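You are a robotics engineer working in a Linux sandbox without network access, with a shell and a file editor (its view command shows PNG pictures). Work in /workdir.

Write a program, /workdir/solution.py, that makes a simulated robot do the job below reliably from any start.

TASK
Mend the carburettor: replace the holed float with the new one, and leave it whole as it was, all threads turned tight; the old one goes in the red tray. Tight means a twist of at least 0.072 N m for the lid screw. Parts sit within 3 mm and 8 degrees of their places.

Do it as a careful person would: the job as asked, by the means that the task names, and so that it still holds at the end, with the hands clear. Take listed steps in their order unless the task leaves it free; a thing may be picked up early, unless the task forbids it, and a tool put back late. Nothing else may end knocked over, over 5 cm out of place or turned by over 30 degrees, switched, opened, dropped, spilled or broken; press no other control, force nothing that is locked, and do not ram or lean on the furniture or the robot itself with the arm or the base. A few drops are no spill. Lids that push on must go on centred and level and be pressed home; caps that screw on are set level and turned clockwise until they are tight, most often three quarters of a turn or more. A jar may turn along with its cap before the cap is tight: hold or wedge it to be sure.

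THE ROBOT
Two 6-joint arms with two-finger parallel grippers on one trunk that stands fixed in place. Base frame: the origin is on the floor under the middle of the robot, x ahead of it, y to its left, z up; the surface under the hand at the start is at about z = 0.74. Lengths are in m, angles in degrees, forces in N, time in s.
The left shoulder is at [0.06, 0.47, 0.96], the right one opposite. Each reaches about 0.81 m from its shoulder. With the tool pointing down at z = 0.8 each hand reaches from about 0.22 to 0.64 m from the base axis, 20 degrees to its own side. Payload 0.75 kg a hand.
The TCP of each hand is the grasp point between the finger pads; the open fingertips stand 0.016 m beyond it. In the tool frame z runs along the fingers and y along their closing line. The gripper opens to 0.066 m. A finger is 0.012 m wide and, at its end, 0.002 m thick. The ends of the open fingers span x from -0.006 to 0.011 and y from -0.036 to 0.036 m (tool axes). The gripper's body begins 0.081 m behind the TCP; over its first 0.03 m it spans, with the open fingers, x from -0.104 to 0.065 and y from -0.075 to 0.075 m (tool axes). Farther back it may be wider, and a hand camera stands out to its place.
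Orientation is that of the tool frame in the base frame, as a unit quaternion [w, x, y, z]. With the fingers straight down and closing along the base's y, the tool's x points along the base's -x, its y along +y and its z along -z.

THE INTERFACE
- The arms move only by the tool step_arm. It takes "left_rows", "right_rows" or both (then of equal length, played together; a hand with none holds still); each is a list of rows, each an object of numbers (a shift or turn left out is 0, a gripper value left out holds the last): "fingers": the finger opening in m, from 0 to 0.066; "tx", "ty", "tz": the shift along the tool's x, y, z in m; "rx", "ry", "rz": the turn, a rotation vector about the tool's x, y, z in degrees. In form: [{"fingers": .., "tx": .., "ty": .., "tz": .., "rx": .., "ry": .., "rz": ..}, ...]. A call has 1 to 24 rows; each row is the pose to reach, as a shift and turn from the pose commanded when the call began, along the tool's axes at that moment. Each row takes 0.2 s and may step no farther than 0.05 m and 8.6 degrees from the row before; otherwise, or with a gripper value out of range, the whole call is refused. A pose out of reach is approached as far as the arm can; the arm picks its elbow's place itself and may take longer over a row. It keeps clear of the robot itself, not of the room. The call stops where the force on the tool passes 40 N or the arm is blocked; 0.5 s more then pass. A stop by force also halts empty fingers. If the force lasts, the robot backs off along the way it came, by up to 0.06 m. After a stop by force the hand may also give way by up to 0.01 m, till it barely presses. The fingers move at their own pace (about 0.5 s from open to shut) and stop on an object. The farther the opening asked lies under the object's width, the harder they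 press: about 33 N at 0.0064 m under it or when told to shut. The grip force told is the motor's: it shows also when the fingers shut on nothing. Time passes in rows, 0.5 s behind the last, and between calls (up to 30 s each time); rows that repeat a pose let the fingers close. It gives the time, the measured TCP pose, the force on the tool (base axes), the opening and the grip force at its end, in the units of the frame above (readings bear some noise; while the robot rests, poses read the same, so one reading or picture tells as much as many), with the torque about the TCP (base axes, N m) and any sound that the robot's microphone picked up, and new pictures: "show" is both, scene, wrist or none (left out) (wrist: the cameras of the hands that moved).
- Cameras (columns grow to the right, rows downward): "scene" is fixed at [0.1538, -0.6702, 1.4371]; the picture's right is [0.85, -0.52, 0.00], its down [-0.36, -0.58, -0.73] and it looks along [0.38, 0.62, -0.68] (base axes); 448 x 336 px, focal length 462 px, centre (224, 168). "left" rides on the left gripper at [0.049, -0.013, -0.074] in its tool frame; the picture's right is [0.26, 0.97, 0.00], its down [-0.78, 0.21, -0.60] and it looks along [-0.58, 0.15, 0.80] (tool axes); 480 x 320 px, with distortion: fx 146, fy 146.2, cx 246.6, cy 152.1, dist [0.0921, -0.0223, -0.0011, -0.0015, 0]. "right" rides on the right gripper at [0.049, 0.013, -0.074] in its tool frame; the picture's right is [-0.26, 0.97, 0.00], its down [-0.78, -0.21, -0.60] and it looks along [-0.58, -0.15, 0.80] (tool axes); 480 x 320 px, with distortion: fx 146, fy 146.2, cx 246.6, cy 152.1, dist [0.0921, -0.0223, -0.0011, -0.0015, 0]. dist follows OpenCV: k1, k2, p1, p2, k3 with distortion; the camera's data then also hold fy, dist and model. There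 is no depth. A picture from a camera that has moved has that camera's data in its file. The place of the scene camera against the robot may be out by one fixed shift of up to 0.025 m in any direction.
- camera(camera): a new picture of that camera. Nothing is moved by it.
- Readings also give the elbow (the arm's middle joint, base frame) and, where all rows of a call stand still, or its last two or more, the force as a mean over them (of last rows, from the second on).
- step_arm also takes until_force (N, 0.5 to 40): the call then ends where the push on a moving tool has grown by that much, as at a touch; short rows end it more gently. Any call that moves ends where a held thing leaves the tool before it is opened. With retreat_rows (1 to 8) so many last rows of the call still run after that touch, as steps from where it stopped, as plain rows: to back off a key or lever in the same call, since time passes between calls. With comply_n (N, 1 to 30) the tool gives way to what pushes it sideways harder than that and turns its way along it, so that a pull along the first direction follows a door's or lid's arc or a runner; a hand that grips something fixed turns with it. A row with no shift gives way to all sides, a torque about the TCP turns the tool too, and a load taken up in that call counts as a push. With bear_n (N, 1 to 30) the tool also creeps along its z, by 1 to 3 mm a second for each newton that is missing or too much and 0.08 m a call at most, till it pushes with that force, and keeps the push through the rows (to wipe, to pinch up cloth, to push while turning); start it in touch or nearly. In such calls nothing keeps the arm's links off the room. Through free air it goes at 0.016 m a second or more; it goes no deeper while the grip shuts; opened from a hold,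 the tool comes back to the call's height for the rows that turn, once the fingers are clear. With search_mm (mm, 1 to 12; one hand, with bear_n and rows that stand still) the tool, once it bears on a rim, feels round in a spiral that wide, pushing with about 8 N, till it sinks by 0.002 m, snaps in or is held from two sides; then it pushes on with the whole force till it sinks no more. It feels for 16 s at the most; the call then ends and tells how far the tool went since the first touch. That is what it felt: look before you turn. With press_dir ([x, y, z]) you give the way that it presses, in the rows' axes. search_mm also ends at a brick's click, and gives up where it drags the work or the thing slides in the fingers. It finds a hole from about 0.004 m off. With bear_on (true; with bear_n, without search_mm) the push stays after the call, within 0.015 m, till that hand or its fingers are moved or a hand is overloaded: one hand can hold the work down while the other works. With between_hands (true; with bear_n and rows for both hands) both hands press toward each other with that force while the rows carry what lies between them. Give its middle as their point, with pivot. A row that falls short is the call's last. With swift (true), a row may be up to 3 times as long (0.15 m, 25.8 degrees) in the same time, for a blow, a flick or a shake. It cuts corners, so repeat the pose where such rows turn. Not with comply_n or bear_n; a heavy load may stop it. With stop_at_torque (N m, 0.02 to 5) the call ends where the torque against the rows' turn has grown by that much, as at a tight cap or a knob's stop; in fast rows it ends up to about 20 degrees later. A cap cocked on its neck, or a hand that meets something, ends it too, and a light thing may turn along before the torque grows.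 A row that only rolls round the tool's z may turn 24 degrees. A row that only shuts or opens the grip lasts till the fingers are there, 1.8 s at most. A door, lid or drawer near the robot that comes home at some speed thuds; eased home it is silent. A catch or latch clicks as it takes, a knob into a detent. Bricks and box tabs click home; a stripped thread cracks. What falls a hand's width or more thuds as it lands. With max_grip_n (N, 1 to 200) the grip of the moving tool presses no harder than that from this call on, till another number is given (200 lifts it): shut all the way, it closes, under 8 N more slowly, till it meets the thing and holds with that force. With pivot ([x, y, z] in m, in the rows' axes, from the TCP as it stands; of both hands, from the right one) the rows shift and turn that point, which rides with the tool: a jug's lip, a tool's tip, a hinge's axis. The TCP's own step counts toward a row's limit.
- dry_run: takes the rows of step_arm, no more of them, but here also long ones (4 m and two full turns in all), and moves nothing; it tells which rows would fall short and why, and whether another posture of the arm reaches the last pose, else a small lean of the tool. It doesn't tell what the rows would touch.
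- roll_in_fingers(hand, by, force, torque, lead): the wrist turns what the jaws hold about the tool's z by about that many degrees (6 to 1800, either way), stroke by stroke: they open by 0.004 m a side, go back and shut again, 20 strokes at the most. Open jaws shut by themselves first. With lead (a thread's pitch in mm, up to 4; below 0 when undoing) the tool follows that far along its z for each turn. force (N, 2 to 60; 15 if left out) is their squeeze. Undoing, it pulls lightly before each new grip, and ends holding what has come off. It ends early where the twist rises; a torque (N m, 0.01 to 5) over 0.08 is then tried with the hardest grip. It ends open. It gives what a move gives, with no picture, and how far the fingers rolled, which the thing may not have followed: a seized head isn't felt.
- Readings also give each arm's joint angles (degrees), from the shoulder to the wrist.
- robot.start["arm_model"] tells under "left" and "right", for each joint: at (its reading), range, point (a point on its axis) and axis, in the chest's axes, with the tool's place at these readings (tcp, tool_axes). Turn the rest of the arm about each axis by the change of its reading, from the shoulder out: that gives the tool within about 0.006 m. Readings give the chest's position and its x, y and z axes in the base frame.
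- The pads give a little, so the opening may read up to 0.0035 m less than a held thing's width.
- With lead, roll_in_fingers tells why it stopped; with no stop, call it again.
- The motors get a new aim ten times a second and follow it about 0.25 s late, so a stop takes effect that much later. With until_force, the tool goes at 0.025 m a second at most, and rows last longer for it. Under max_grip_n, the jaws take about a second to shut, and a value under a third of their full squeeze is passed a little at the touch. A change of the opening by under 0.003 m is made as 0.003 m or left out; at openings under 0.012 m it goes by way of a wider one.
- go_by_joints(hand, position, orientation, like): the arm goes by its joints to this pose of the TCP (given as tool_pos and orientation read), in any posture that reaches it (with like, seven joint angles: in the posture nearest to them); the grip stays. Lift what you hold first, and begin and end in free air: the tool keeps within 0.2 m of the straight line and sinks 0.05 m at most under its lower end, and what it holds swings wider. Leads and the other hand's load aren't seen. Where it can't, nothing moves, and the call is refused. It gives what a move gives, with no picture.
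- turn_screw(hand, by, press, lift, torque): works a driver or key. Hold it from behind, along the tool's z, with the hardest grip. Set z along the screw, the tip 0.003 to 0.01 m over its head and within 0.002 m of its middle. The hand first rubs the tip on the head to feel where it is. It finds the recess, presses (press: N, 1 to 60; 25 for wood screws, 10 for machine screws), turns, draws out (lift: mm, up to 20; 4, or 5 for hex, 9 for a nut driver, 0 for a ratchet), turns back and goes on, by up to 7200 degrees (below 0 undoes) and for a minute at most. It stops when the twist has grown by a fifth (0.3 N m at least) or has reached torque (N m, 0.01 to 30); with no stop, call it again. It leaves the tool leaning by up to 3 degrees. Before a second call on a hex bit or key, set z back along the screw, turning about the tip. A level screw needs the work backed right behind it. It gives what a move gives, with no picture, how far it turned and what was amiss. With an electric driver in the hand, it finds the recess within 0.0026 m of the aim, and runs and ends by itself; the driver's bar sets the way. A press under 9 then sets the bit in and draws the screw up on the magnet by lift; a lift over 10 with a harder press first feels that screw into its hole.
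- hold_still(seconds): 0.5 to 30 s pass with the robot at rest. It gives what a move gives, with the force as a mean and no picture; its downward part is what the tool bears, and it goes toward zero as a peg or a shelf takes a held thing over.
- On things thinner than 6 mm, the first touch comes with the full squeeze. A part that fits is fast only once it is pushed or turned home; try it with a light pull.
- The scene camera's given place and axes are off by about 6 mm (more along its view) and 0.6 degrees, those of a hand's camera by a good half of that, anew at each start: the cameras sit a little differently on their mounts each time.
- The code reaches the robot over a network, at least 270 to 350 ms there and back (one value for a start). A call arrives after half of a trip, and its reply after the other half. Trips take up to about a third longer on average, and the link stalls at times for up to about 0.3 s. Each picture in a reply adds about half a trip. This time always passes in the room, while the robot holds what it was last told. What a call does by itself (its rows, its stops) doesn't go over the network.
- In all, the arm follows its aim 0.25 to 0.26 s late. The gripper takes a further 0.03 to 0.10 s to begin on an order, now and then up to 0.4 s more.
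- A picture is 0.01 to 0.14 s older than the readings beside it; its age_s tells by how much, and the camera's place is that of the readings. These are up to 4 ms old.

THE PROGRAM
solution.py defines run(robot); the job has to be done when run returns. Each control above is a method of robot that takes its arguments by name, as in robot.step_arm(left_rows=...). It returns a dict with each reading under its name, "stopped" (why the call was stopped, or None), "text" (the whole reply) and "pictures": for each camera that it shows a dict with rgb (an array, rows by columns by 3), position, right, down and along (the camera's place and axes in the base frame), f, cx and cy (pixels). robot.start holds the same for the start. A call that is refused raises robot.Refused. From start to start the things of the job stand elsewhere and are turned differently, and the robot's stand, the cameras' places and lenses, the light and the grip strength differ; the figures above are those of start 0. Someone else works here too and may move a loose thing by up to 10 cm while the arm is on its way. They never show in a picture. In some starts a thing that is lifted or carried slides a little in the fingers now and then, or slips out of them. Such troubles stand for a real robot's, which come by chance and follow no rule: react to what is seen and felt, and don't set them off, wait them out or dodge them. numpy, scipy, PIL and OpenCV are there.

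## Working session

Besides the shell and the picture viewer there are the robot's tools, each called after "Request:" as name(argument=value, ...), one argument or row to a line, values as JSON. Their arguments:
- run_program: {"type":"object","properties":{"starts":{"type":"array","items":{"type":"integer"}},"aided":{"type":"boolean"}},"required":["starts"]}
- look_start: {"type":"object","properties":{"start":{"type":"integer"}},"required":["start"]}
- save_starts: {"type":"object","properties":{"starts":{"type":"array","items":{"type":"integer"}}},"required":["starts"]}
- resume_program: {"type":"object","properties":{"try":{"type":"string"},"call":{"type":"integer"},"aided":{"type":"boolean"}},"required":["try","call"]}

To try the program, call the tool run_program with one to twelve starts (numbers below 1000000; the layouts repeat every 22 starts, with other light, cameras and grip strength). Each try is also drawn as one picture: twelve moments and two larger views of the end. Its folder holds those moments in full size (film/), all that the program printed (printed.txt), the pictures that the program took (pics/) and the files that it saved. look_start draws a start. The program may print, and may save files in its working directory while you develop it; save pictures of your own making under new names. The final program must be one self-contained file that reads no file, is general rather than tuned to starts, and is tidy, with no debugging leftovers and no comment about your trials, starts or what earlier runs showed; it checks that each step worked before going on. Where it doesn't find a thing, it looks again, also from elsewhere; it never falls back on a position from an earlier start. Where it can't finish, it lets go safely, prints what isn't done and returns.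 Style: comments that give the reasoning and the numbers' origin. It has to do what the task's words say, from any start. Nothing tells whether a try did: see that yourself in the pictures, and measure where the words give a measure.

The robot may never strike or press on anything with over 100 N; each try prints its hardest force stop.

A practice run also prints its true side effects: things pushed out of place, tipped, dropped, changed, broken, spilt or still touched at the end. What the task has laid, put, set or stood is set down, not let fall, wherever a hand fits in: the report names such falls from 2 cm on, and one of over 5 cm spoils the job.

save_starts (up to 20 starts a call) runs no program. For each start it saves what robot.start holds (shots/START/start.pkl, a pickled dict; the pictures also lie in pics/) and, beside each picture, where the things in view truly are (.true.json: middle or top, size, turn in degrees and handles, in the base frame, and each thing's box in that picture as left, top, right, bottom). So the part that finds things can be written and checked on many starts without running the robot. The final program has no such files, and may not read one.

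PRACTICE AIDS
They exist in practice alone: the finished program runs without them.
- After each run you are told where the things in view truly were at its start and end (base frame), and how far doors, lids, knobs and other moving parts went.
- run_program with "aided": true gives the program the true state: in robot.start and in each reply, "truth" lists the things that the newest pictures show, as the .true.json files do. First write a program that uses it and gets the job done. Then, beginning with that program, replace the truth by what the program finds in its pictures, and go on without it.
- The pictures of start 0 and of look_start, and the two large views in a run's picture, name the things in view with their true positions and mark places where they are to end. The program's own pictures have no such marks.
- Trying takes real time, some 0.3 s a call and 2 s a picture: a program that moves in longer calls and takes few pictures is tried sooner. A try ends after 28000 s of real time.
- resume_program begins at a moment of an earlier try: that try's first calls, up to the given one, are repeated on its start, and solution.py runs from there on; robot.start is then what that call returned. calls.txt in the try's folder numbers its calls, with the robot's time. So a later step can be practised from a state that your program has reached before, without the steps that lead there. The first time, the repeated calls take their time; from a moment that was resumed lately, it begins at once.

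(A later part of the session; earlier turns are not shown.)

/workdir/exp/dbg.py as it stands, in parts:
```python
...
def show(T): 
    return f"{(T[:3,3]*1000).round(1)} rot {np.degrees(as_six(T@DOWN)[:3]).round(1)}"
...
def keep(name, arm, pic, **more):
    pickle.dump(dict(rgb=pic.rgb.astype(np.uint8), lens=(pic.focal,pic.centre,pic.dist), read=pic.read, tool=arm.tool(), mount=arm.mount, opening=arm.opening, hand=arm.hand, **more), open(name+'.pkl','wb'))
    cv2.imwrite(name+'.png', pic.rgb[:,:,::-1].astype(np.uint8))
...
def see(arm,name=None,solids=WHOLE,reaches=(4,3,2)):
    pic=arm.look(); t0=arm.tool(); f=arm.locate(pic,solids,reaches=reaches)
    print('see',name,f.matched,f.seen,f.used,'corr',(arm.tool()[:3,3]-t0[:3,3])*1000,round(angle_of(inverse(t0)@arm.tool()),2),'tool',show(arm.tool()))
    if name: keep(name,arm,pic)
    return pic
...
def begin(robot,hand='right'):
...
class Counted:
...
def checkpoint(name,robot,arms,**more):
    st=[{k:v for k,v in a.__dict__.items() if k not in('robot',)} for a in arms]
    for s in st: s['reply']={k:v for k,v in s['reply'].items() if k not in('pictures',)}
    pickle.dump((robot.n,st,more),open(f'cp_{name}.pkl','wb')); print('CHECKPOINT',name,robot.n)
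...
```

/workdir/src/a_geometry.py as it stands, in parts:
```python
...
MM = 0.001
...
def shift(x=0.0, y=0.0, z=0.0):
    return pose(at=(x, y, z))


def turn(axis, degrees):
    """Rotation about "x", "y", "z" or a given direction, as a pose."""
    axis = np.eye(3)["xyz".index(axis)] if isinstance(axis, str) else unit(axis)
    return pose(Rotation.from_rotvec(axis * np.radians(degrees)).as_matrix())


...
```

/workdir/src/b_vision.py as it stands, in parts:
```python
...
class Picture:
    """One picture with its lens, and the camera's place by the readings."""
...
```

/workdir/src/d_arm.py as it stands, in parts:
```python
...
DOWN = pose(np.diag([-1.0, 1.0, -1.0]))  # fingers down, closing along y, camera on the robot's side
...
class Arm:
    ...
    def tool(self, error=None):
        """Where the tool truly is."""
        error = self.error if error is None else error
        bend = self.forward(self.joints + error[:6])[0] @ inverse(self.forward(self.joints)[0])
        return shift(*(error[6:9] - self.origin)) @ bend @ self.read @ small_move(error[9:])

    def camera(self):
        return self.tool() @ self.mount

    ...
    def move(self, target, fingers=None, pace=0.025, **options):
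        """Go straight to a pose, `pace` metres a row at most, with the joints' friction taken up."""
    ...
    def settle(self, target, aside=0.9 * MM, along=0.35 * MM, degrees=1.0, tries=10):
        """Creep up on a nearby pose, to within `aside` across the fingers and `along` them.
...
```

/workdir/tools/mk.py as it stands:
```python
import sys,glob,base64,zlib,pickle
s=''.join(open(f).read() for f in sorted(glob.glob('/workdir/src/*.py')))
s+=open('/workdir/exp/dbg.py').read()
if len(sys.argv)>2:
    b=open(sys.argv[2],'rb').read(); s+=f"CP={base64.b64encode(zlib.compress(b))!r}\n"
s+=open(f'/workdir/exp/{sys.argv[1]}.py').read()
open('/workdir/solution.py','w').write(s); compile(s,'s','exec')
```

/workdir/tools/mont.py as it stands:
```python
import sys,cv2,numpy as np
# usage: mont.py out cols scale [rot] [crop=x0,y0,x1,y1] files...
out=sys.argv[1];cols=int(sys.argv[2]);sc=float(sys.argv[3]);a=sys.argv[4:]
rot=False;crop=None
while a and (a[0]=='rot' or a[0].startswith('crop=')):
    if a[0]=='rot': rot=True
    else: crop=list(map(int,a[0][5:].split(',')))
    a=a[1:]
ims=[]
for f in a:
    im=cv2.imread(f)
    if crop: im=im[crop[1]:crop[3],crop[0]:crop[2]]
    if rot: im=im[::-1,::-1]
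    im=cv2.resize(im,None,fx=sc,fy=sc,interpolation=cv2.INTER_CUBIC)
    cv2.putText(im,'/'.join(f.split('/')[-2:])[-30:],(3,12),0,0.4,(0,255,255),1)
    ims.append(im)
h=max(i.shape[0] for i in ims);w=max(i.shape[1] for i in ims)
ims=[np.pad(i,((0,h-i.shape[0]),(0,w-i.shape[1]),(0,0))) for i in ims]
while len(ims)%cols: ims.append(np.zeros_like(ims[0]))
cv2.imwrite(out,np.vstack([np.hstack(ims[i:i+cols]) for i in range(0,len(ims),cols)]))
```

```bash
cd /workdir && sed 's/| block.*//' runs/029_start0/printed.txt | cut -c1-170
```

```text
   screw 28 46 [-1.09 -0.1  -0.51] 0.4 tip [ 2.   -0.1  25.99]
see None 103 109 True corr [-0.27 -0.   -0.25] 0.08 tool [  1.6 -29.  130.7] rot [ -0.5  -0.2 109.8]
TRY 0
see None 96 99 True corr [-0.26  0.02  0.02] 0.08 tool [  2.  -29.3 103. ] rot [ -0.6  -0.3 109.9]
   screw 37 47 [-1.9  -0.01 -0.35] 4.6 tip [ 2.07 -0.01 26.11]
   settled False 19 [0.7 0.9 4.1]
   down [1.5 1.9 0.2] [0.4 0.9 9.7] None
   p0 [  1.7 -30.   81.3] 7.7  r lid [ 0.  0. 81.] y-91.0 t0 | screw [  1. -29.  78.] y-54.0 t1 
   None [  1.  -30.5  89.8] 7.7  r lid [ 0.  0. 81.] y-91.0 t0 | screw [ 0. 31. 70.] y175.0 t0 | screw [  1. -30.  86.] y-54.0 t1 
TRY 1
see None 99 101 True corr [ 0.04 -0.03 -0.07] 0.07 tool [ -1.3 -28.7 102.3] rot [ -0.   -0.4 110. ]
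   screw 39 47 [-1.7  -0.02 -0.32] 4.1 tip [ 2.17 -0.02 26.15]
   settled True 12 [ 0.2 -0.1  2.8]
   down [ 0.1 -0.3 -4.8] [-0.1 -0.6  1.9] None
   p1 [  0.3 -32.1  76.3] 7.7  r lid [ 0.  0. 81.] y-91.0 t0 | screw [  0. -31.  72.] y-54.0 t1 
   down2 [ 0.5 -0.  -6.8] [-6.7 -8.   4.1] None
   None [  0.8 -31.9  74.3] 7.7  r lid [ 0.  0. 81.] y-91.0 t0 | screw [  0. -31.  70.] y-54.0 t0 
   None [  0.5 -31.6  85.7] 7.7  r lid [ 0.  0. 81.] y-91.0 t0 | screw [  0. -31.  82.] y-53.0 t0 
TRY 2
see None 100 101 True corr [-0.52 -0.01  0.04] 0.11 tool [ -1.  -28.6 101.3] rot [ -0.1   0.  110.2]
   screw 38 47 [-1.94 -0.09 -0.45] 4.9 tip [ 2.07 -0.09 26.  ]
   settled True 7 [ 0.2 -0.4  2.5]
   down [-0.4 -0.6 -5.7] [0.8 1.3 2.5] None
   p2 [ -0.2 -32.4  75.3] 7.7  r lid [ 0.  0. 81.] y-91.0 t0 | screw [  0. -31.  71.] y-53.0 t1 
   down2 [ 0.2 -0.2 -6.5] [0.  0.2 7.8] None
   None [  0.5 -32.2  74.5] 7.7  r lid [ 0.  0. 81.] y-91.0 t0 | screw [  0. -31.  70.] y-53.0 t0 
   None [ -0.2 -32.2  85.3] 7.7  r lid [ 0.  0. 81.] y-91.0 t0 | screw [ -1. -31.  82.] y-53.0 t0 
TRY 3
see None 100 101 True corr [-0.1   0.29  0.11] 0.08 tool [ -2.2 -29.  100. ] rot [  0.2  -0.1 109.8]
   screw 37 47 [-2.29 -0.12 -0.49] 5.8 tip [ 1.92 -0.12 25.95]
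   settled True 8 [-0.3  0.1  3.2]
   down [-1.8 -1.1 -3.5] [0.  0.7 6.1] None
   p3 [ -1.5 -33.2  77.5] 7.7  r lid [ 0.  0. 81.] y-92.0 t0 | screw [ -2. -32.  73.] y-53.0 t0 
   down2 [ 0.3  0.1 -6.5] [-6.2 -4.7  7.7] None
   None [  0.5 -31.9  74.5] 7.7  r lid [ 0.  0. 81.] y-91.0 t0 | screw [  0. -31.  70.] y-53.0 t0 
   None [ -0.5 -31.9  83.8] 7.7  r lid [ 0.  0. 81.] y-91.0 t0 | screw [ -1. -31.  80.] y-52.0 t0 
TRY 4
see None 101 101 True corr [ 0.17 -0.5   0.03] 0.15 tool [  1.3 -28.  102.6] rot [ -0.   -0.3 110.1]
   screw 36 47 [-2.13 -0.09 -0.44] 4.6 tip [ 1.84 -0.09 26.02]
   settled True 13 [-0.1 -0.3  3.5]
   down [-1.7 -1.4 -3.8] [-0.8  0.   4.8] None
   p4 [ -1.3 -33.4  77.2] 7.7  r lid [ 0.  0. 81.] y-92.0 t0 | screw [ -2. -32.  73.] y-52.0 t1 
   down2 [ 0.3 -0.2 -6.7] [-0.6 -1.5  7.8] None
   None [  0.6 -32.3  74.4] 7.7  r lid [ 0.  0. 81.] y-92.0 t0 | screw [  0. -31.  70.] y-51.0 t0 
CHECKPOINT in 340
   q0 [  0.6 -32.2  72.1] 14.1  r lid [ 0.  0. 81.] y-91.0 t0 | screw [  0. -31.  70.] y-51.0 t0 
see q1 106 117 True corr [-0.29  0.08  0.12] 0.12 tool [ -2.5 -28.  102.6] rot [ -0.   -0.  110.1]
   None [ -1.5 -30.9  88.6] 13.8  r lid [ 0.  0. 81.] y-91.0 t0 | screw [ 0. 31. 70.] y174.0 t0 | screw [  0. -31.  70.] y-51.0 t0 
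go [ -1.  -28.2  89.5] rot [  0.   0. 110.] first miss [-0.81 -0.06  0.77] [ 0.22 -0.01 -0.05] final [0.29 0.47 0.93] [0.01 0.35 0.06] False 14.7
0 0.008 [  2.6 -29.1  88.5] rot [-0.1 -1.3 45. ] None [(-142.0, 0.803)]
1 0.008 [  2.3 -28.8  89. ] rot [-0.4 -1.2 44.9] None [(127.0, 0.803)]
2 0.008 [  1.8 -29.2  88.6] rot [-0.3 -0.9 45.4] None [(37.0, 0.802)]
3 0.008 [  2.2 -28.9  88.9] rot [-0.2 -1.  45.5] None [(-53.0, 0.802)]
4 0.008 [  2.5 -28.3  89. ] rot [ 0.  -1.2 45.9] None [(-142.0, 0.802)]
5 0.008 [  2.3 -28.8  88.9] rot [ 0.2 -1.1 45.9] None [(125.0, 0.802)]
6 0.008 [  2.7 -28.3  88.8] rot [ 0.2 -1.2 45.6] None [(32.0, 0.802)]
7 0.0077 [  2.1 -29.   90.3] rot [-0.3 -1.1 45.3] None [(-58.0, 0.801)]
8 0.008 [  2.2 -28.9  87.2] rot [-0.3 -1.1 45.2] None [(-149.0, 0.801)]
9 0.008 [  2.3 -28.5  87.3] rot [-0.1 -1.2 45.9] None [(122.0, 0.801)]
10 0.008 [  2.1 -28.4  87.7] rot [ 0.  -1.1 46. ] None [(33.0, 0.801)]
11 0.008 [  2.4 -28.7  87.9] rot [-0.3 -1.3 45.8] None [(-57.0, 0.801)]
12 0.008 [  1.6 -29.   87.1] rot [-0.8 -1.1 45.5] None [(-146.0, 0.8)]
13 0.008 [  1.7 -28.8  87. ] rot [-0.8 -1.1 45.2] None [(124.0, 0.8)]
14 0.008 [  1.8 -29.1  86.5] rot [-0.8 -1.2 45.4] None [(34.0, 0.8)]
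15 0.008 [  1.9 -28.6  86.9] rot [-0.5 -1.2 45.4] None [(-55.0, 0.8)]
16 0.008 [  1.9 -29.4  86.9] rot [-0.8 -1.1 45. ] None [(-145.0, 0.8)]
17 0.008 [  2.2 -28.7  87.1] rot [-0.5 -1.2 45.9] None [(126.0, 0.799)]
18 0.0077 [  2.1 -28.7  87.4] rot [-0.5 -1.2 45.6] None [(36.0, 0.799)]
19 0.0077 [  2.3 -28.7  87.1] rot [-0.3 -1.2 45.2] None [(-42.0, 0.799)]
20 0.008 [  1.4 -29.8  87.5] rot [-0.3 -0.8 45.2] None [(-44.0, 0.799)]
21 0.008 [  2.1 -29.2  87.1] rot [-0.3 -0.8 44.9] None [(-44.0, 0.799)]
22 0.008 [ -2.4 -28.6  87.1] rot [ -0.6   0.7 134.3] stopped in row 2 (right hand): the torque grew by the amount asked; the commanded pose is now the measured one [(-44.
```

```bash
cd /workdir && grep -l roll_in exp/*.py; grep -h "roll_in" runs/*/calls.txt | head -5; grep -h -i "roll\|twist" runs/0{05,06,07,08,09,10,11,12,13,14,15}*/printed.txt | sed 's/right_tool_pos.*right_wrist_torque/ T/' | cut -c1-330 | head -30; echo; cat runs/015_start0/printed.txt | head -40
```

```text
exp/e4.py
50 77.2 s roll_in_fingers
52 148.4 s roll_in_fingers
54 151.3 s roll_in_fingers
time: 77.2 |  T: [-0.07, 0.02, -0.02] | right_gripper_width: 0.015 | right_grasp_force: 0.1 | fingers rolled: -90.0 | strokes: 2
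time: 148.4 |  T: [-0.04, 0.09, 0.04] | right_gripper_width: 0.0 | right_grasp_force: 23.5 | fingers rolled: -2.0 | strokes: 2 | stopped: the grip shut on nothing
time: 151.3 |  T: [-0.02, 0.05, 0.03] | right_gripper_width: 0.0 | right_grasp_force: 23.6 | fingers rolled: 0.0 | strokes: 0 | stopped: the jaws are shut, and hold nothing

-70 3.5 w 0.0074 32.9 z 87.3 69.5 None [(-100.0, 0.799)]
-70 3.5 w 0.0074 32.6 z 87.2 97.8 None [(-103.0, 0.799)]
-70 3.5 w 0.0077 32.9 z 86.6 127.4 None [(-107.0, 0.799)]
-70 3.5 w 0.0077 33.7 z 86.6 157.1 None [(-109.0, 0.799)]
-80 20 w 0.0077 33.5 z 86.7 194.7 None [(-110.0, 0.799)]
unsettled [ -0.6 -28.1  86.5] rot [ -0.4  -0.4 129.9]
-80 20 w 0.0074 33.3 z 87.6 239.7 None [(-111.0, 0.799)]
-80 20 w 0.0074 32.7 z 87.5 271.5 None [(-112.0, 0.799)]
-20 1 w 0.0077 33.1 z 86.6 306.4 None [(-114.0, 0.799)]
-20 1 w 0.0077 33.2 z 86.6 340.3 None [(-116.0, 0.799)]
70 7 w 0.0077 32.7 z 86.7 348.5 None [(-115.0, 0.799)]
70 7 w 0.0074 33.4 z 86.9 354.6 None [(-114.0, 0.799)]
70 7 w 0.0074 33.4 z 87.5 365.7 None [(-113.0, 0.799)]
70 7 w 0.0077 33.1 z 86.4 375.3 None [(-111.0, 0.799)]
```

```bash
cd /workdir && cat exp/e11.py exp/e12.py; head -50 runs/014_start0/printed.txt | cut -c1-200
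```

```text
def run(robot):
    robot,(A,B),_=restore(robot)
    A.move(at(0,-31,130,90)); A.move(at(0,0,130,90),fingers=.053); see(A)
    T=at(0,0,78,90)@shift(x=-0*MM)
    A.move(at(0,0,95,90)); A.settle(at(0,0,95,90),.6*MM,1*MM); A.move(T); A.settle(T,.6*MM,1*MM)
    def tq(n=6):
        v=[]
        for k in range(n):
            r=robot.hold_still(seconds=.5); A.take(r); v.append(r['right_wrist_torque'][2])
        return np.array(v)
    for sg in (1,-1,1):
        A.play([{'rz':sg*.3*k} for k in range(1,9)]); print('free',sg,tq(10).mean().round(3))
    A.set_fingers(0,2,max_grip_n=200); print(A.opening,A.grip,A.force)
    for d in [.15]*8+[-.15]*8:
        r=A.play([{'rz':d}]); v=tq(4); print(d,r['right_wrist_torque'][2],v,v.mean().round(3),A.joints[5],round(yaw_of(A.read@DOWN),2))
    for th in (.02,.02,.05,.05,.1,.1,.2):
        A.set_fingers(.053,1); A.play([{'rz':-3}]); A.play([{'rz':.3*k} for k in range(1,7)]); A.set_fingers(0,2)
        y=yaw_of(A.read@DOWN)
        r=A.play([{'rz':.1*k} for k in range(1,25)],stop_at_torque=th); print(th,round(yaw_of(A.read@DOWN)-y,2),r['right_wrist_torque'][2],r['stopped'])
    A.set_fingers(.053,1)
def run(robot):
    robot,(A,B),_=restore(robot)
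    T=at(0,-31,86.6,90)@shift(x=-3*MM)
    for steps in ((8,4,4,4,4,4,4,4,4,4),(20,6,6,6,6),(30,6,6),(38,6)):
        A.set_fingers(.014,1); A.move(at(0,-28,100,90)); A.move(at(0,-28,92,90)); A.settle(at(0,-28,92,90)); A.move(T); A.settle(T,1*MM,.35*MM)
        A.set_fingers(0,2,max_grip_n=200); print('start',A.opening,A.grip,A.force,show(A.tool()))
        for d in steps:
            r=A.play([{'tz':-d*MM}]); print('  ',d,A.opening,A.force,show(A.tool()),r['stopped'])
            if A.opening<.005 or r['stopped']: break
        A.set_fingers(.014,1); A.lead[:]=0
start 0.008 32.5 [ 3.43  3.02 -0.83] [ -0.2 -27.6  86.2] rot [-0.1 -0.1 90.5]
   8 0.008 [  4.5   2.9 -10.5] [  0.  -27.2  86.2] rot [ 0.1  0.1 90.5] None
   4 0.008 [  4.7   3.4 -17.8] [ -0.1 -27.2  86.3] rot [-0.1  0.  90.5] None
   4 0.0077 [  7.5   5.1 -19.6] [ -0.3 -27.4  87.3] rot [ 0.1  0.3 90.5] None
   4 0.0 [0.5 1.6 0.1] [ -0.2 -29.3 104.4] rot [ 0.1  0.4 90.4] stopped in row 1 (right hand): the held thing left the tool; the commanded pose is now the measured one
start 0.008 33.2 [0.32 0.44 1.92] [  0.  -27.6  86.6] rot [-0.3 -0.1 90. ]
   20 0.0077 [  5.6   4.7 -17.4] [ -0.1 -28.4  88.4] rot [-0.   0.4 89.9] None
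   6 0.0 [2.1 2.7 0. ] [ -3.2 -32.6  96.8] rot [ 0.3  2.1 89.8] stopped in row 1 (right hand): the held thing left the tool; the commanded pose is now the measured one
start 0.008 33.1 [-3.78 -3.22  0.2 ] [  0.5 -28.2  86.6] rot [ 0.4  0.  89.8]
   30 0.0 [1.1 0.9 1. ] [ -2.6 -32.1 103.8] rot [ 0.5  1.8 89.7] stopped in row 1 (right hand): the held thing left the tool; the commanded pose is now the measured one
start 0.008 32.8 [-3.22 -2.34  1.85] [  0.4 -27.6  86.3] rot [-0.1 -0.1 89.8]
   38 0.0 [ 1.4  1.  -0.9] [ -0.6 -29.6 110.4] rot [ 0.5  1.8 89.5] stopped in row 1 (right hand): the held thing left the tool; the commanded pose is now the measured one
```

```bash
cd /workdir && cat > solution.py <<'EOF'
def run(robot):
    rows=[{"fingers":0.0}]*8
    r=robot.step_arm(left_rows=rows,right_rows=rows,max_grip_n=200)
    g=[]
    for k in range(3):
        r=robot.hold_still(seconds=.5); g.append((r['left_grasp_force'],r['right_grasp_force']))
    print('GRIP',g)
EOF
```

```text
(no output)
```

Request:
run_program(
  starts=[0,1,2,6,12,22,23,24,28,34,44,45],
)

```text
start 0: the program ran to its end; ended at 7 s after 4 calls; force stops 0; side effects: none; picture: runs/030_start0/film.png
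truly, at the start (base frame, m): new float middle [0.333, -0.094, 0.766], turned -22.0 degrees; float chamber lid middle [0.433, -0.14, 0.821], turned -90.0 degrees; lid screw middle [0.433, -0.171, 0.806], turned -90.0 degrees; red tray top [0.479, 0.005, 0.744], turned -81.0 degrees; red tray middle [0.479, 0.005, 0.751], turned 99.0 degrees; cross screwdriver middle [0.312, -0.281, 0.755], turned 67.0 degrees; screw block middle [0.494, -0.257, 0.746], turned -110.0 degrees; carburettor leaflet middle [0.652, -0.156, 0.873], turned -89.0 degrees; finned head middle [0.348, -0.5, 0.755], turned -90.0 degrees; new barrel middle [0.506, -0.515, 0.778], turned -90.0 degrees
truly, at the end (base frame, m): new float middle [0.333, -0.094, 0.766], turned -22.0 degrees; float chamber lid middle [0.433, -0.14, 0.821], turned -90.0 degrees; lid screw middle [0.433, -0.171, 0.806], turned -90.0 degrees; red tray top [0.479, 0.005, 0.744], turned -81.0 degrees; red tray middle [0.479, 0.005, 0.751], turned 99.0 degrees; cross screwdriver middle [0.312, -0.281, 0.755], turned 67.0 degrees; screw block middle [0.494, -0.257, 0.746], turned -110.0 degrees; carburettor leaflet middle [0.652, -0.156, 0.873], turned -89.0 degrees; finned head middle [0.348, -0.5, 0.755], turned -90.0 degrees; new barrel middle [0.506, -0.515, 0.778], turned -90.0 degrees
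GRIP [(24.6, 25.0), (26.1, 25.5), (25.4, 24.8)]

start 1: the program ran to its end; ended at 7 s after 4 calls; force stops 0; side effects: none; picture: runs/030_start1/film.png
truly, at the start (base frame, m): new float middle [0.557, 0.128, 0.766], turned -132.0 degrees; float chamber lid middle [0.483, -0.09, 0.821], turned -90.0 degrees; red tray top [0.468, 0.036, 0.744], turned 7.0 degrees; cross screwdriver middle [0.407, -0.251, 0.755], turned 80.0 degrees; screw block middle [0.483, -0.251, 0.746], turned -81.0 degrees; red tray middle [0.468, 0.036, 0.751], turned -173.0 degrees; finned head middle [0.398, -0.45, 0.755], turned -90.0 degrees; new barrel middle [0.556, -0.465, 0.778], turned -90.0 degrees; carburettor leaflet middle [0.752, -0.12, 0.873], turned -74.0 degrees
truly, at the end (base frame, m): new float middle [0.557, 0.128, 0.766], turned -132.0 degrees; float chamber lid middle [0.483, -0.09, 0.821], turned -90.0 degrees; red tray top [0.468, 0.036, 0.744], turned 7.0 degrees; cross screwdriver middle [0.407, -0.251, 0.755], turned 80.0 degrees; screw block middle [0.483, -0.251, 0.746], turned -81.0 degrees; red tray middle [0.468, 0.036, 0.751], turned -173.0 degrees; finned head middle [0.398, -0.45, 0.755], turned -90.0 degrees; new barrel middle [0.556, -0.465, 0.778], turned -90.0 degrees; carburettor leaflet middle [0.752, -0.12, 0.873], turned -74.0 degrees
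GRIP [(24.6, 25.5), (24.6, 26.4), (23.6, 25.8)]

start 2: the program ran to its end; ended at 7 s after 4 calls; force stops 0; side effects: none; picture: runs/030_start2/film.png
truly, at the start (base frame, m): new float middle [0.559, 0.199, 0.766], turned 70.0 degrees; float chamber lid middle [0.483, 0.06, 0.821], turned -90.0 degrees; red tray top [0.344, 0.134, 0.744], turned 107.0 degrees; cross screwdriver middle [0.376, -0.065, 0.755], turned 58.0 degrees; red tray middle [0.344, 0.134, 0.751], turned -73.0 degrees; finned head middle [0.398, -0.3, 0.755], turned -90.0 degrees
truly, at the end (base frame, m): new float middle [0.559, 0.199, 0.766], turned 70.0 degrees; float chamber lid middle [0.483, 0.06, 0.821], turned -90.0 degrees; red tray top [0.344, 0.134, 0.744], turned 107.0 degrees; cross screwdriver middle [0.376, -0.065, 0.755], turned 58.0 degrees; red tray middle [0.344, 0.134, 0.751], turned -73.0 degrees; finned head middle [0.398, -0.3, 0.755], turned -90.0 degrees
GRIP [(15.8, 16.1), (16.1, 15.8), (16.3, 15.5)]

start 6: the program ran to its end; ended at 7 s after 4 calls; force stops 0; side effects: none; picture: runs/030_start6/film.png
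truly, at the start (base frame, m): new float middle [0.519, 0.017, 0.766], turned -140.0 degrees; float chamber lid middle [0.483, -0.19, 0.821], turned -90.0 degrees; red tray top [0.4, -0.051, 0.744], turned -120.0 degrees; red tray middle [0.4, -0.051, 0.751], turned 60.0 degrees; cross screwdriver middle [0.337, -0.268, 0.755], turned 58.0 degrees; screw block middle [0.488, -0.352, 0.746], turned -100.0 degrees; finned head middle [0.398, -0.55, 0.755], turned -90.0 degrees; carburettor leaflet middle [0.716, -0.191, 0.873], turned -81.0 degrees; new barrel middle [0.556, -0.565, 0.778], turned -90.0 degrees
truly, at the end (base frame, m): new float middle [0.519, 0.017, 0.766], turned -140.0 degrees; float chamber lid middle [0.483, -0.19, 0.821], turned -90.0 degrees; red tray top [0.4, -0.051, 0.744], turned -120.0 degrees; red tray middle [0.4, -0.051, 0.751], turned 60.0 degrees; cross screwdriver middle [0.337, -0.268, 0.755], turned 58.0 degrees; screw block middle [0.488, -0.352, 0.746], turned -100.0 degrees; finned head middle [0.398, -0.55, 0.755], turned -90.0 degrees; carburettor leaflet middle [0.716, -0.191, 0.873], turned -81.0 degrees; new barrel middle [0.556, -0.565, 0.778], turned -90.0 degrees
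GRIP [(26.4, 25.9), (25.6, 25.9), (25.8, 25.6)]

start 12: the program ran to its end; ended at 7 s after 4 calls; force stops 0; side effects: none; picture: runs/030_start12/film.png
truly, at the start (base frame, m): new float middle [0.529, 0.043, 0.766], turned 55.0 degrees; float chamber lid middle [0.433, -0.09, 0.821], turned -90.0 degrees; red tray top [0.383, 0.063, 0.744], turned 168.0 degrees; cross screwdriver middle [0.321, -0.212, 0.755], turned 67.0 degrees; red tray middle [0.383, 0.063, 0.751], turned -12.0 degrees; screw block middle [0.521, -0.232, 0.746], turned -67.0 degrees; finned head middle [0.348, -0.45, 0.755], turned -90.0 degrees; carburettor leaflet middle [0.694, -0.087, 0.873], turned -87.0 degrees; new barrel middle [0.506, -0.465, 0.778], turned -90.0 degrees
truly, at the end (base frame, m): new float middle [0.529, 0.043, 0.766], turned 55.0 degrees; float chamber lid middle [0.433, -0.09, 0.821], turned -90.0 degrees; red tray top [0.383, 0.063, 0.744], turned 168.0 degrees; cross screwdriver middle [0.321, -0.212, 0.755], turned 67.0 degrees; red tray middle [0.383, 0.063, 0.751], turned -12.0 degrees; screw block middle [0.521, -0.232, 0.746], turned -67.0 degrees; finned head middle [0.348, -0.45, 0.755], turned -90.0 degrees; carburettor leaflet middle [0.694, -0.087, 0.873], turned -87.0 degrees; new barrel middle [0.506, -0.465, 0.778], turned -90.0 degrees
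GRIP [(21.1, 21.1), (20.7, 20.7), (21.5, 21.0)]

start 22: the program ran to its end; ended at 7 s after 4 calls; force stops 0; side effects: none; picture: runs/030_start22/film.png
truly, at the start (base frame, m): new float middle [0.333, -0.094, 0.766], turned -22.0 degrees; float chamber lid middle [0.433, -0.14, 0.821], turned -90.0 degrees; lid screw middle [0.433, -0.109, 0.806], turned -90.0 degrees; lid screw middle [0.433, -0.171, 0.806], turned -90.0 degrees; red tray top [0.479, 0.006, 0.744], turned -81.0 degrees; cross screwdriver middle [0.312, -0.281, 0.755], turned 67.0 degrees; red tray middle [0.479, 0.006, 0.751], turned 99.0 degrees; screw block middle [0.494, -0.257, 0.746], turned -110.0 degrees; finned head middle [0.348, -0.5, 0.755], turned -90.0 degrees; carburettor leaflet middle [0.652, -0.155, 0.873], turned -89.0 degrees; new barrel middle [0.506, -0.515, 0.778], turned -90.0 degrees
truly, at the end (base frame, m): new float middle [0.333, -0.094, 0.766], turned -22.0 degrees; float chamber lid middle [0.433, -0.14, 0.821], turned -90.0 degrees; lid screw middle [0.433, -0.109, 0.806], turned -90.0 degrees; lid screw middle [0.433, -0.171, 0.806], turned -90.0 degrees; red tray top [0.479, 0.006, 0.744], turned -81.0 degrees; cross screwdriver middle [0.312, -0.281, 0.755], turned 67.0 degrees; red tray middle [0.479, 0.006, 0.751], turned 99.0 degrees; screw block middle [0.494, -0.257, 0.746], turned -110.0 degrees; finned head middle [0.348, -0.5, 0.755], turned -90.0 degrees; carburettor leaflet middle [0.652, -0.155, 0.873], turned -89.0 degrees; new barrel middle [0.506, -0.515, 0.778], turned -90.0 degrees
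GRIP [(18.8, 19.0), (19.0, 19.3), (18.8, 18.9)]

start 23: the program ran to its end; ended at 7 s after 4 calls; force stops 0; side effects: none; picture: runs/030_start23/film.png
truly, at the start (base frame, m): new float middle [0.557, 0.128, 0.766], turned -132.0 degrees; float chamber lid middle [0.483, -0.09, 0.821], turned -90.0 degrees; red tray top [0.468, 0.036, 0.744], turned 7.0 degrees; cross screwdriver middle [0.407, -0.251, 0.755], turned 80.0 degrees; screw block middle [0.483, -0.251, 0.746], turned -81.0 degrees; red tray middle [0.468, 0.036, 0.751], turned -173.0 degrees; finned head middle [0.398, -0.45, 0.755], turned -90.0 degrees
truly, at the end (base frame, m): new float middle [0.557, 0.128, 0.766], turned -132.0 degrees; float chamber lid middle [0.483, -0.09, 0.821], turned -90.0 degrees; red tray top [0.468, 0.036, 0.744], turned 7.0 degrees; cross screwdriver middle [0.407, -0.251, 0.755], turned 80.0 degrees; screw block middle [0.483, -0.251, 0.746], turned -81.0 degrees; red tray middle [0.468, 0.036, 0.751], turned -173.0 degrees; finned head middle [0.398, -0.45, 0.755], turned -90.0 degrees
GRIP [(25.9, 25.8), (25.6, 26.3), (25.3, 25.3)]

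start 24: the program ran to its end; ended at 7 s after 4 calls; force stops 0; side effects: none; picture: runs/030_start24/film.png
truly, at the start (base frame, m): new float middle [0.559, 0.199, 0.766], turned 70.0 degrees; float chamber lid middle [0.483, 0.06, 0.821], turned -90.0 degrees; red tray top [0.344, 0.134, 0.744], turned 107.0 degrees; cross screwdriver middle [0.376, -0.065, 0.755], turned 58.0 degrees; red tray middle [0.344, 0.134, 0.751], turned -73.0 degrees; finned head middle [0.398, -0.3, 0.755], turned -90.0 degrees
truly, at the end (base frame, m): new float middle [0.559, 0.199, 0.766], turned 70.0 degrees; float chamber lid middle [0.483, 0.06, 0.821], turned -90.0 degrees; red tray top [0.344, 0.134, 0.744], turned 107.0 degrees; cross screwdriver middle [0.376, -0.065, 0.755], turned 58.0 degrees; red tray middle [0.344, 0.134, 0.751], turned -73.0 degrees; finned head middle [0.398, -0.3, 0.755], turned -90.0 degrees
GRIP [(25.4, 25.3), (25.5, 25.4), (24.8, 25.4)]

start 28: the program ran to its end; ended at 7 s after 4 calls; force stops 0; side effects: none; picture: runs/030_start28/film.png
truly, at the start (base frame, m): new float middle [0.519, 0.017, 0.766], turned -140.0 degrees; float chamber lid middle [0.483, -0.19, 0.821], turned -90.0 degrees; red tray top [0.4, -0.051, 0.744], turned -120.0 degrees; red tray middle [0.4, -0.051, 0.751], turned 60.0 degrees; screw block middle [0.488, -0.352, 0.746], turned -100.0 degrees; cross screwdriver middle [0.337, -0.268, 0.755], turned 58.0 degrees; finned head middle [0.398, -0.55, 0.755], turned -90.0 degrees; new barrel middle [0.556, -0.565, 0.778], turned -90.0 degrees; carburettor leaflet middle [0.716, -0.191, 0.873], turned -81.0 degrees; brass washer middle [0.378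, -0.66, 0.757], turned -90.0 degrees
truly, at the end (base frame, m): new float middle [0.519, 0.017, 0.766], turned -140.0 degrees; float chamber lid middle [0.483, -0.19, 0.821], turned -90.0 degrees; red tray top [0.4, -0.051, 0.744], turned -120.0 degrees; red tray middle [0.4, -0.051, 0.751], turned 60.0 degrees; screw block middle [0.488, -0.352, 0.746], turned -100.0 degrees; cross screwdriver middle [0.337, -0.268, 0.755], turned 58.0 degrees; finned head middle [0.398, -0.55, 0.755], turned -90.0 degrees; new barrel middle [0.556, -0.565, 0.778], turned -90.0 degrees; carburettor leaflet middle [0.716, -0.191, 0.873], turned -81.0 degrees; brass washer middle [0.378, -0.66, 0.757], turned -90.0 degrees
GRIP [(22.1, 21.6), (22.2, 21.6), (22.2, 21.3)]

start 34: the program ran to its end; ended at 7 s after 4 calls; force stops 0; side effects: none; picture: runs/030_start34/film.png
truly, at the start (base frame, m): new float middle [0.529, 0.043, 0.766], turned 55.0 degrees; float chamber lid middle [0.433, -0.09, 0.821], turned -90.0 degrees; red tray top [0.383, 0.063, 0.744], turned 168.0 degrees; red tray middle [0.383, 0.063, 0.751], turned -12.0 degrees; cross screwdriver middle [0.321, -0.212, 0.755], turned 67.0 degrees; screw block middle [0.521, -0.232, 0.746], turned -67.0 degrees; finned head middle [0.348, -0.45, 0.755], turned -90.0 degrees; new barrel middle [0.506, -0.465, 0.778], turned -90.0 degrees; carburettor leaflet middle [0.694, -0.087, 0.873], turned -87.0 degrees; brass washer middle [0.328, -0.56, 0.757], turned -90.0 degrees
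truly, at the end (base frame, m): new float middle [0.529, 0.043, 0.766], turned 55.0 degrees; float chamber lid middle [0.433, -0.09, 0.821], turned -90.0 degrees; red tray top [0.383, 0.063, 0.744], turned 168.0 degrees; red tray middle [0.383, 0.063, 0.751], turned -12.0 degrees; cross screwdriver middle [0.321, -0.212, 0.755], turned 67.0 degrees; screw block middle [0.521, -0.232, 0.746], turned -67.0 degrees; finned head middle [0.348, -0.45, 0.755], turned -90.0 degrees; new barrel middle [0.506, -0.465, 0.778], turned -90.0 degrees; carburettor leaflet middle [0.694, -0.087, 0.873], turned -87.0 degrees; brass washer middle [0.328, -0.56, 0.757], turned -90.0 degrees
GRIP [(20.2, 20.2), (21.0, 21.1), (20.9, 20.5)]

start 44: the program ran to its end; ended at 7 s after 4 calls; force stops 0; side effects: none; picture: runs/030_start44/film.png
truly, at the start (base frame, m): new float middle [0.333, -0.094, 0.766], turned -22.0 degrees; float chamber lid middle [0.433, -0.14, 0.821], turned -90.0 degrees; lid screw middle [0.433, -0.109, 0.806], turned -90.0 degrees; lid screw middle [0.433, -0.171, 0.806], turned -90.0 degrees; red tray top [0.479, 0.005, 0.744], turned -81.0 degrees; screw block middle [0.494, -0.257, 0.746], turned -110.0 degrees; cross screwdriver middle [0.312, -0.281, 0.755], turned 67.0 degrees; new barrel middle [0.506, -0.515, 0.778], turned -90.0 degrees; carburettor leaflet middle [0.652, -0.156, 0.873], turned -89.0 degrees; finned head middle [0.348, -0.5, 0.755], turned -90.0 degrees; red tray middle [0.479, 0.005, 0.751], turned 99.0 degrees; new piston middle [0.433, -0.625, 0.762], turned -90.0 degrees; brass washer middle [0.328, -0.61, 0.757], turned -90.0 degrees; black plug cap middle [0.518, -0.625, 0.761], turned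 -90.0 degrees; head nut middle [0.276, -0.61, 0.754], turned -90.0 degrees
truly, at the end (base frame, m): new float middle [0.333, -0.094, 0.766], turned -22.0 degrees; float chamber lid middle [0.433, -0.14, 0.821], turned -90.0 degrees; lid screw middle [0.433, -0.109, 0.806], turned -90.0 degrees; lid screw middle [0.433, -0.171, 0.806], turned -90.0 degrees; red tray top [0.479, 0.005, 0.744], turned -81.0 degrees; screw block middle [0.494, -0.257, 0.746], turned -110.0 degrees; cross screwdriver middle [0.312, -0.281, 0.755], turned 67.0 degrees; new barrel middle [0.506, -0.515, 0.778], turned -90.0 degrees; carburettor leaflet middle [0.652, -0.156, 0.873], turned -89.0 degrees; finned head middle [0.348, -0.5, 0.755], turned -90.0 degrees; red tray middle [0.479, 0.005, 0.751], turned 99.0 degrees; new piston middle [0.433, -0.625, 0.762], turned -90.0 degrees; brass washer middle [0.328, -0.61, 0.757], turned -90.0 degrees; black plug cap middle [0.518, -0.625, 0.761], turned -90.0 degrees; head nut middle [0.276, -0.61, 0.754], turned -90.0 degrees
GRIP [(18.6, 18.3), (18.5, 18.7), (18.4, 18.9)]

start 45: the program ran to its end; ended at 7 s after 4 calls; force stops 0; side effects: none; picture: runs/030_start45/film.png
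truly, at the start (base frame, m): new float middle [0.557, 0.128, 0.766], turned -132.0 degrees; float chamber lid middle [0.483, -0.09, 0.821], turned -90.0 degrees; red tray top [0.468, 0.036, 0.744], turned 7.0 degrees; red tray middle [0.468, 0.036, 0.751], turned -173.0 degrees; cross screwdriver middle [0.407, -0.251, 0.755], turned 80.0 degrees; screw block middle [0.483, -0.251, 0.746], turned -81.0 degrees
truly, at the end (base frame, m): new float middle [0.557, 0.128, 0.766], turned -132.0 degrees; float chamber lid middle [0.483, -0.09, 0.821], turned -90.0 degrees; red tray top [0.468, 0.036, 0.744], turned 7.0 degrees; red tray middle [0.468, 0.036, 0.751], turned -173.0 degrees; cross screwdriver middle [0.407, -0.251, 0.755], turned 80.0 degrees; screw block middle [0.483, -0.251, 0.746], turned -81.0 degrees
GRIP [(26.0, 25.7), (25.3, 25.7), (26.0, 26.2)]
```

```bash
cd /workdir && grep GRIP runs/030*/printed.txt
```

```text
runs/030_start0/printed.txt:GRIP [(24.6, 25.0), (26.1, 25.5), (25.4, 24.8)]
runs/030_start1/printed.txt:GRIP [(24.6, 25.5), (24.6, 26.4), (23.6, 25.8)]
runs/030_start12/printed.txt:GRIP [(21.1, 21.1), (20.7, 20.7), (21.5, 21.0)]
runs/030_start2/printed.txt:GRIP [(15.8, 16.1), (16.1, 15.8), (16.3, 15.5)]
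runs/030_start22/printed.txt:GRIP [(18.8, 19.0), (19.0, 19.3), (18.8, 18.9)]
runs/030_start23/printed.txt:GRIP [(25.9, 25.8), (25.6, 26.3), (25.3, 25.3)]
runs/030_start24/printed.txt:GRIP [(25.4, 25.3), (25.5, 25.4), (24.8, 25.4)]
runs/030_start28/printed.txt:GRIP [(22.1, 21.6), (22.2, 21.6), (22.2, 21.3)]
runs/030_start34/printed.txt:GRIP [(20.2, 20.2), (21.0, 21.1), (20.9, 20.5)]
runs/030_start44/printed.txt:GRIP [(18.6, 18.3), (18.5, 18.7), (18.4, 18.9)]
runs/030_start45/printed.txt:GRIP [(26.0, 25.7), (25.3, 25.7), (26.0, 26.2)]
runs/030_start6/printed.txt:GRIP [(26.4, 25.9), (25.6, 25.9), (25.8, 25.6)]
```

```bash
cd /workdir && cat > exp/e26.py <<'EOF'
def td(robot,A,pic=None,scene=False):
    r=robot.camera(camera=A.hand); p=Picture(r['pictures'][A.hand])
    if pic: keep(pic,A,p)
    if scene:
        r=robot.camera(camera='scene'); cv2.imwrite(pic+'_scene.png',r['pictures']['scene']['rgb'][:,:,::-1])
    out=[]
    for t in r['truth']:
        if 'driver' in t['name'] and 'centre' in t:
            q=((np.array(t['centre'])-A.origin)*1000).round(0)
            out.append(f"{q} {t['size']} y{t['yaw']} t{t['tilt']} {t['foot_top_z']} h{((np.array(t['handles'][0])-A.origin)*1000).round(0)}")
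    print('  ',pic,show(A.tool()),round(A.opening*1000,1),A.grip,A.force,A.reply.get('sound') or '',' | '.join(out))
    return p
def run(robot):
    robot=Counted(robot)
    A,B=begin(robot)
    D=shift(-.121,-.141,.015)@turn('z',67)
    def over(s,z,yaw=0,side=0): return D@shift(s*MM,side*MM,(z-15)*MM)@turn('z',yaw)@DOWN
    for k,(s,z,yaw) in enumerate([(0,150,0),(0,110,-90),(40,70,0),(-50,60,-90),(-20,50,-90),(30,45,-90),(100,35,-90),(100,30,0),(-30,60,0)]):
        A.move(over(s,z,yaw)); see(A); td(robot,A,f'v{k}')
    A.move(over(-70,50)); A.settle(over(-70,50)); td(robot,A,'v9')
    checkpoint('drv',robot,[A,B])
EOF
python tools/mk.py e26
```

```text
(no output)
```

Request:
run_program(
  starts=[0],
  aided=true,
)

```text
start 0: the program ran to its end; ended at 63 s after 44 calls; force stops 0; side effects: none; picture: runs/031_start0/film.png
truly, at the start (base frame, m): new float middle [0.333, -0.094, 0.766], turned -22.0 degrees; float chamber lid middle [0.433, -0.14, 0.821], turned -90.0 degrees; lid screw middle [0.433, -0.171, 0.806], turned -90.0 degrees; red tray top [0.479, 0.005, 0.744], turned -81.0 degrees; red tray middle [0.479, 0.005, 0.751], turned 99.0 degrees; cross screwdriver middle [0.312, -0.281, 0.755], turned 67.0 degrees; screw block middle [0.494, -0.257, 0.746], turned -110.0 degrees; carburettor leaflet middle [0.652, -0.156, 0.873], turned -89.0 degrees; finned head middle [0.348, -0.5, 0.755], turned -90.0 degrees; new barrel middle [0.506, -0.515, 0.778], turned -90.0 degrees
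truly, at the end (base frame, m): new float middle [0.333, -0.094, 0.766], turned -22.0 degrees; float chamber lid middle [0.433, -0.14, 0.821], turned -90.0 degrees; lid screw middle [0.433, -0.171, 0.806], turned -90.0 degrees; red tray top [0.479, 0.005, 0.744], turned -81.0 degrees; cross screwdriver middle [0.312, -0.281, 0.755], turned 67.0 degrees; finned head middle [0.348, -0.5, 0.755], turned -90.0 degrees; screw block middle [0.494, -0.257, 0.746], turned -110.0 degrees; new barrel middle [0.506, -0.515, 0.778], turned -90.0 degrees; red tray middle [0.479, 0.005, 0.751], turned 99.0 degrees; carburettor leaflet middle [0.652, -0.156, 0.873], turned -89.0 degrees
 [-5.98  2.91 -1.53] 0.25 tool [-125.2 -139.1  149.5] rot [-0.1 -0.6 67.2]
   v0 [-125.2 -139.1  149.5] rot [-0.1 -0.6 67.2] 65.9 0.1 [ 3.1  3.9 -0.9]  [-121. -141.   15.] [0.204, 0.034, 0.031] y67.0 t0 [0.74, 0.771] h[-143. -193.   15.]
see None 41 45 True corr [-1.42 -0.03 -0.72] 0.26 tool [-122.5 -142.2  107.3] rot [ -0.5   0.2 -22.8]
   v1 [-122.5 -142.2  107.3] rot [ -0.5   0.2 -22.8] 65.9 0.0 [0.6 0.9 1.6]  [-121. -141.   15.] [0.204, 0.034, 0.031] y67.0 t0 [0.74, 0.771] h[-143. -193.   15.]
see None 133 163 True corr [-0.5   0.28 -0.19] 0.2 tool [-104.  -103.9   68.6] rot [ 0.3  0.2 66.4]
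   v2 [-104.  -103.9   68.6] rot [ 0.3  0.2 66.4] 65.9 0.1 [-2.8 -3.2  2. ]  [-121. -141.   15.] [0.204, 0.034, 0.031] y67.0 t0 [0.74, 0.771] h[-143. -193.   15.]
see None 0 0 False corr [0. 0. 0.] 0.0 tool [-139.7 -185.4   61. ] rot [  0.4  -0.3 -22.6]
   v3 [-139.7 -185.4   61. ] rot [  0.4  -0.3 -22.6] 65.9 0.1 [ 3.9  2.3 -3. ]  [-121. -141.   15.] [0.204, 0.034, 0.031] y67.0 t0 [0.74, 0.771] h[-143. -193.   15.]
see None 0 0 False corr [0. 0. 0.] 0.0 tool [-128.5 -159.5   48.3] rot [  0.1  -0.  -22.8]
   v4 [-128.5 -159.5   48.3] rot [  0.1  -0.  -22.8] 65.9 0.1 [-2.7 -4.6  0.8]  [-121. -141.   15.] [0.204, 0.034, 0.031] y67.0 t0 [0.74, 0.771] h[-143. -193.   15.]
see None 0 0 False corr [0. 0. 0.] 0.0 tool [-108.5 -114.7   43.7] rot [ -0.5   0.2 -23.3]
   v5 [-108.5 -114.7   43.7] rot [ -0.5   0.2 -23.3] 65.9 0.0 [-3.7 -4.1  1.6]  [-121. -141.   15.] [0.204, 0.034, 0.031] y67.0 t0 [0.74, 0.771] h[-143. -193.   15.]
see None 65 87 True corr [ 0.77  1.52 -1.24] 0.38 tool [-81.6 -48.8  31.2] rot [ -0.7   0.5 -22.7]
   v6 [-81.6 -48.8  31.2] rot [ -0.7   0.5 -22.7] 65.9 0.0 [-3.7 -4.1  2.6]  [-121. -141.   15.] [0.204, 0.034, 0.031] y67.0 t0 [0.74, 0.771] h[-143. -193.   15.]
see None 85 119 True corr [-0.34 -0.08 -0.55] 0.22 tool [-81.6 -49.3  27.5] rot [-0.1 -0.1 66.3]
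   v7 [-81.6 -49.3  27.5] rot [-0.1 -0.1 66.3] 65.9 0.1 [ 2.7  5.2 -2.3]  [-121. -141.   15.] [0.204, 0.034, 0.031] y67.0 t0 [0.74, 0.771] h[-143. -193.   15.]
see None 123 159 True corr [-0.12 -0.25  0.06] 0.1 tool [-131.4 -167.2   62.5] rot [ 0.1 -0.8 66.9]
   v8 [-131.4 -167.2   62.5] rot [ 0.1 -0.8 66.9] 65.9 0.1 [ 3.   3.3 -3. ]  [-121. -141.   15.] [0.204, 0.034, 0.031] y67.0 t0 [0.74, 0.771] h[-143. -193.   15.]
   v9 [-147.7 -205.2   49.9] rot [ 0.1 -0.4 66.7] 65.9 0.0 [-0.7 -0.5  1.4]  [-121. -141.   15.] [0.204, 0.034, 0.031] y67.0 t0 [0.74, 0.771] h[-143. -193.   15.]
CHECKPOINT drv 44
```

```bash
cd /workdir && cut -c1-200 runs/031_start0/printed.txt | tail -22; python tools/mont.py view/m.png 3 1 runs/031_start0/v{0,1,2,3,4,5,6,7,8}.png
```

```text
see c0 159 175 True corr [-3.4   4.99  5.04] 5.35 tool [-23.1   3.4 152.2] rot [ 4.7  1.7 -0.2]
see c1 174 186 True corr [-0.68 -0.35 -0.9 ] 0.6 tool [-20.5  -1.2 129.8] rot [ 0.3  0.8 40.2]
see None 105 124 True corr [-5.98  2.91 -1.53] 0.25 tool [-125.2 -139.1  149.5] rot [-0.1 -0.6 67.2]
   v0 [-125.2 -139.1  149.5] rot [-0.1 -0.6 67.2] 65.9 0.1 [ 3.1  3.9 -0.9]  [-121. -141.   15.] [0.204, 0.034, 0.031] y67.0 t0 [0.74, 0.771] h[-143. -193.   15.]
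see None 41 45 True corr [-1.42 -0.03 -0.72] 0.26 tool [-122.5 -142.2  107.3] rot [ -0.5   0.2 -22.8]
   v1 [-122.5 -142.2  107.3] rot [ -0.5   0.2 -22.8] 65.9 0.0 [0.6 0.9 1.6]  [-121. -141.   15.] [0.204, 0.034, 0.031] y67.0 t0 [0.74, 0.771] h[-143. -193.   15.]
see None 133 163 True corr [-0.5   0.28 -0.19] 0.2 tool [-104.  -103.9   68.6] rot [ 0.3  0.2 66.4]
   v2 [-104.  -103.9   68.6] rot [ 0.3  0.2 66.4] 65.9 0.1 [-2.8 -3.2  2. ]  [-121. -141.   15.] [0.204, 0.034, 0.031] y67.0 t0 [0.74, 0.771] h[-143. -193.   15.]
see None 0 0 False corr [0. 0. 0.] 0.0 tool [-139.7 -185.4   61. ] rot [  0.4  -0.3 -22.6]
   v3 [-139.7 -185.4   61. ] rot [  0.4  -0.3 -22.6] 65.9 0.1 [ 3.9  2.3 -3. ]  [-121. -141.   15.] [0.204, 0.034, 0.031] y67.0 t0 [0.74, 0.771] h[-143. -193.   15.]
see None 0 0 False corr [0. 0. 0.] 0.0 tool [-128.5 -159.5   48.3] rot [  0.1  -0.  -22.8]
   v4 [-128.5 -159.5   48.3] rot [  0.1  -0.  -22.8] 65.9 0.1 [-2.7 -4.6  0.8]  [-121. -141.   15.] [0.204, 0.034, 0.031] y67.0 t0 [0.74, 0.771] h[-143. -193.   15.]
see None 0 0 False corr [0. 0. 0.] 0.0 tool [-108.5 -114.7   43.7] rot [ -0.5   0.2 -23.3]
   v5 [-108.5 -114.7   43.7] rot [ -0.5   0.2 -23.3] 65.9 0.0 [-3.7 -4.1  1.6]  [-121. -141.   15.] [0.204, 0.034, 0.031] y67.0 t0 [0.74, 0.771] h[-143. -193.   15.]
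see None 65 87 True corr [ 0.77  1.52 -1.24] 0.38 tool [-81.6 -48.8  31.2] rot [ -0.7   0.5 -22.7]
   v6 [-81.6 -48.8  31.2] rot [ -0.7   0.5 -22.7] 65.9 0.0 [-3.7 -4.1  2.6]  [-121. -141.   15.] [0.204, 0.034, 0.031] y67.0 t0 [0.74, 0.771] h[-143. -193.   15.]
see None 85 119 True corr [-0.34 -0.08 -0.55] 0.22 tool [-81.6 -49.3  27.5] rot [-0.1 -0.1 66.3]
   v7 [-81.6 -49.3  27.5] rot [-0.1 -0.1 66.3] 65.9 0.1 [ 2.7  5.2 -2.3]  [-121. -141.   15.] [0.204, 0.034, 0.031] y67.0 t0 [0.74, 0.771] h[-143. -193.   15.]
see None 123 159 True corr [-0.12 -0.25  0.06] 0.1 tool [-131.4 -167.2   62.5] rot [ 0.1 -0.8 66.9]
   v8 [-131.4 -167.2   62.5] rot [ 0.1 -0.8 66.9] 65.9 0.1 [ 3.   3.3 -3. ]  [-121. -141.   15.] [0.204, 0.034, 0.031] y67.0 t0 [0.74, 0.771] h[-143. -193.   15.]
   v9 [-147.7 -205.2   49.9] rot [ 0.1 -0.4 66.7] 65.9 0.0 [-0.7 -0.5  1.4]  [-121. -141.   15.] [0.204, 0.034, 0.031] y67.0 t0 [0.74, 0.771] h[-143. -193.   15.]
CHECKPOINT drv 44
```

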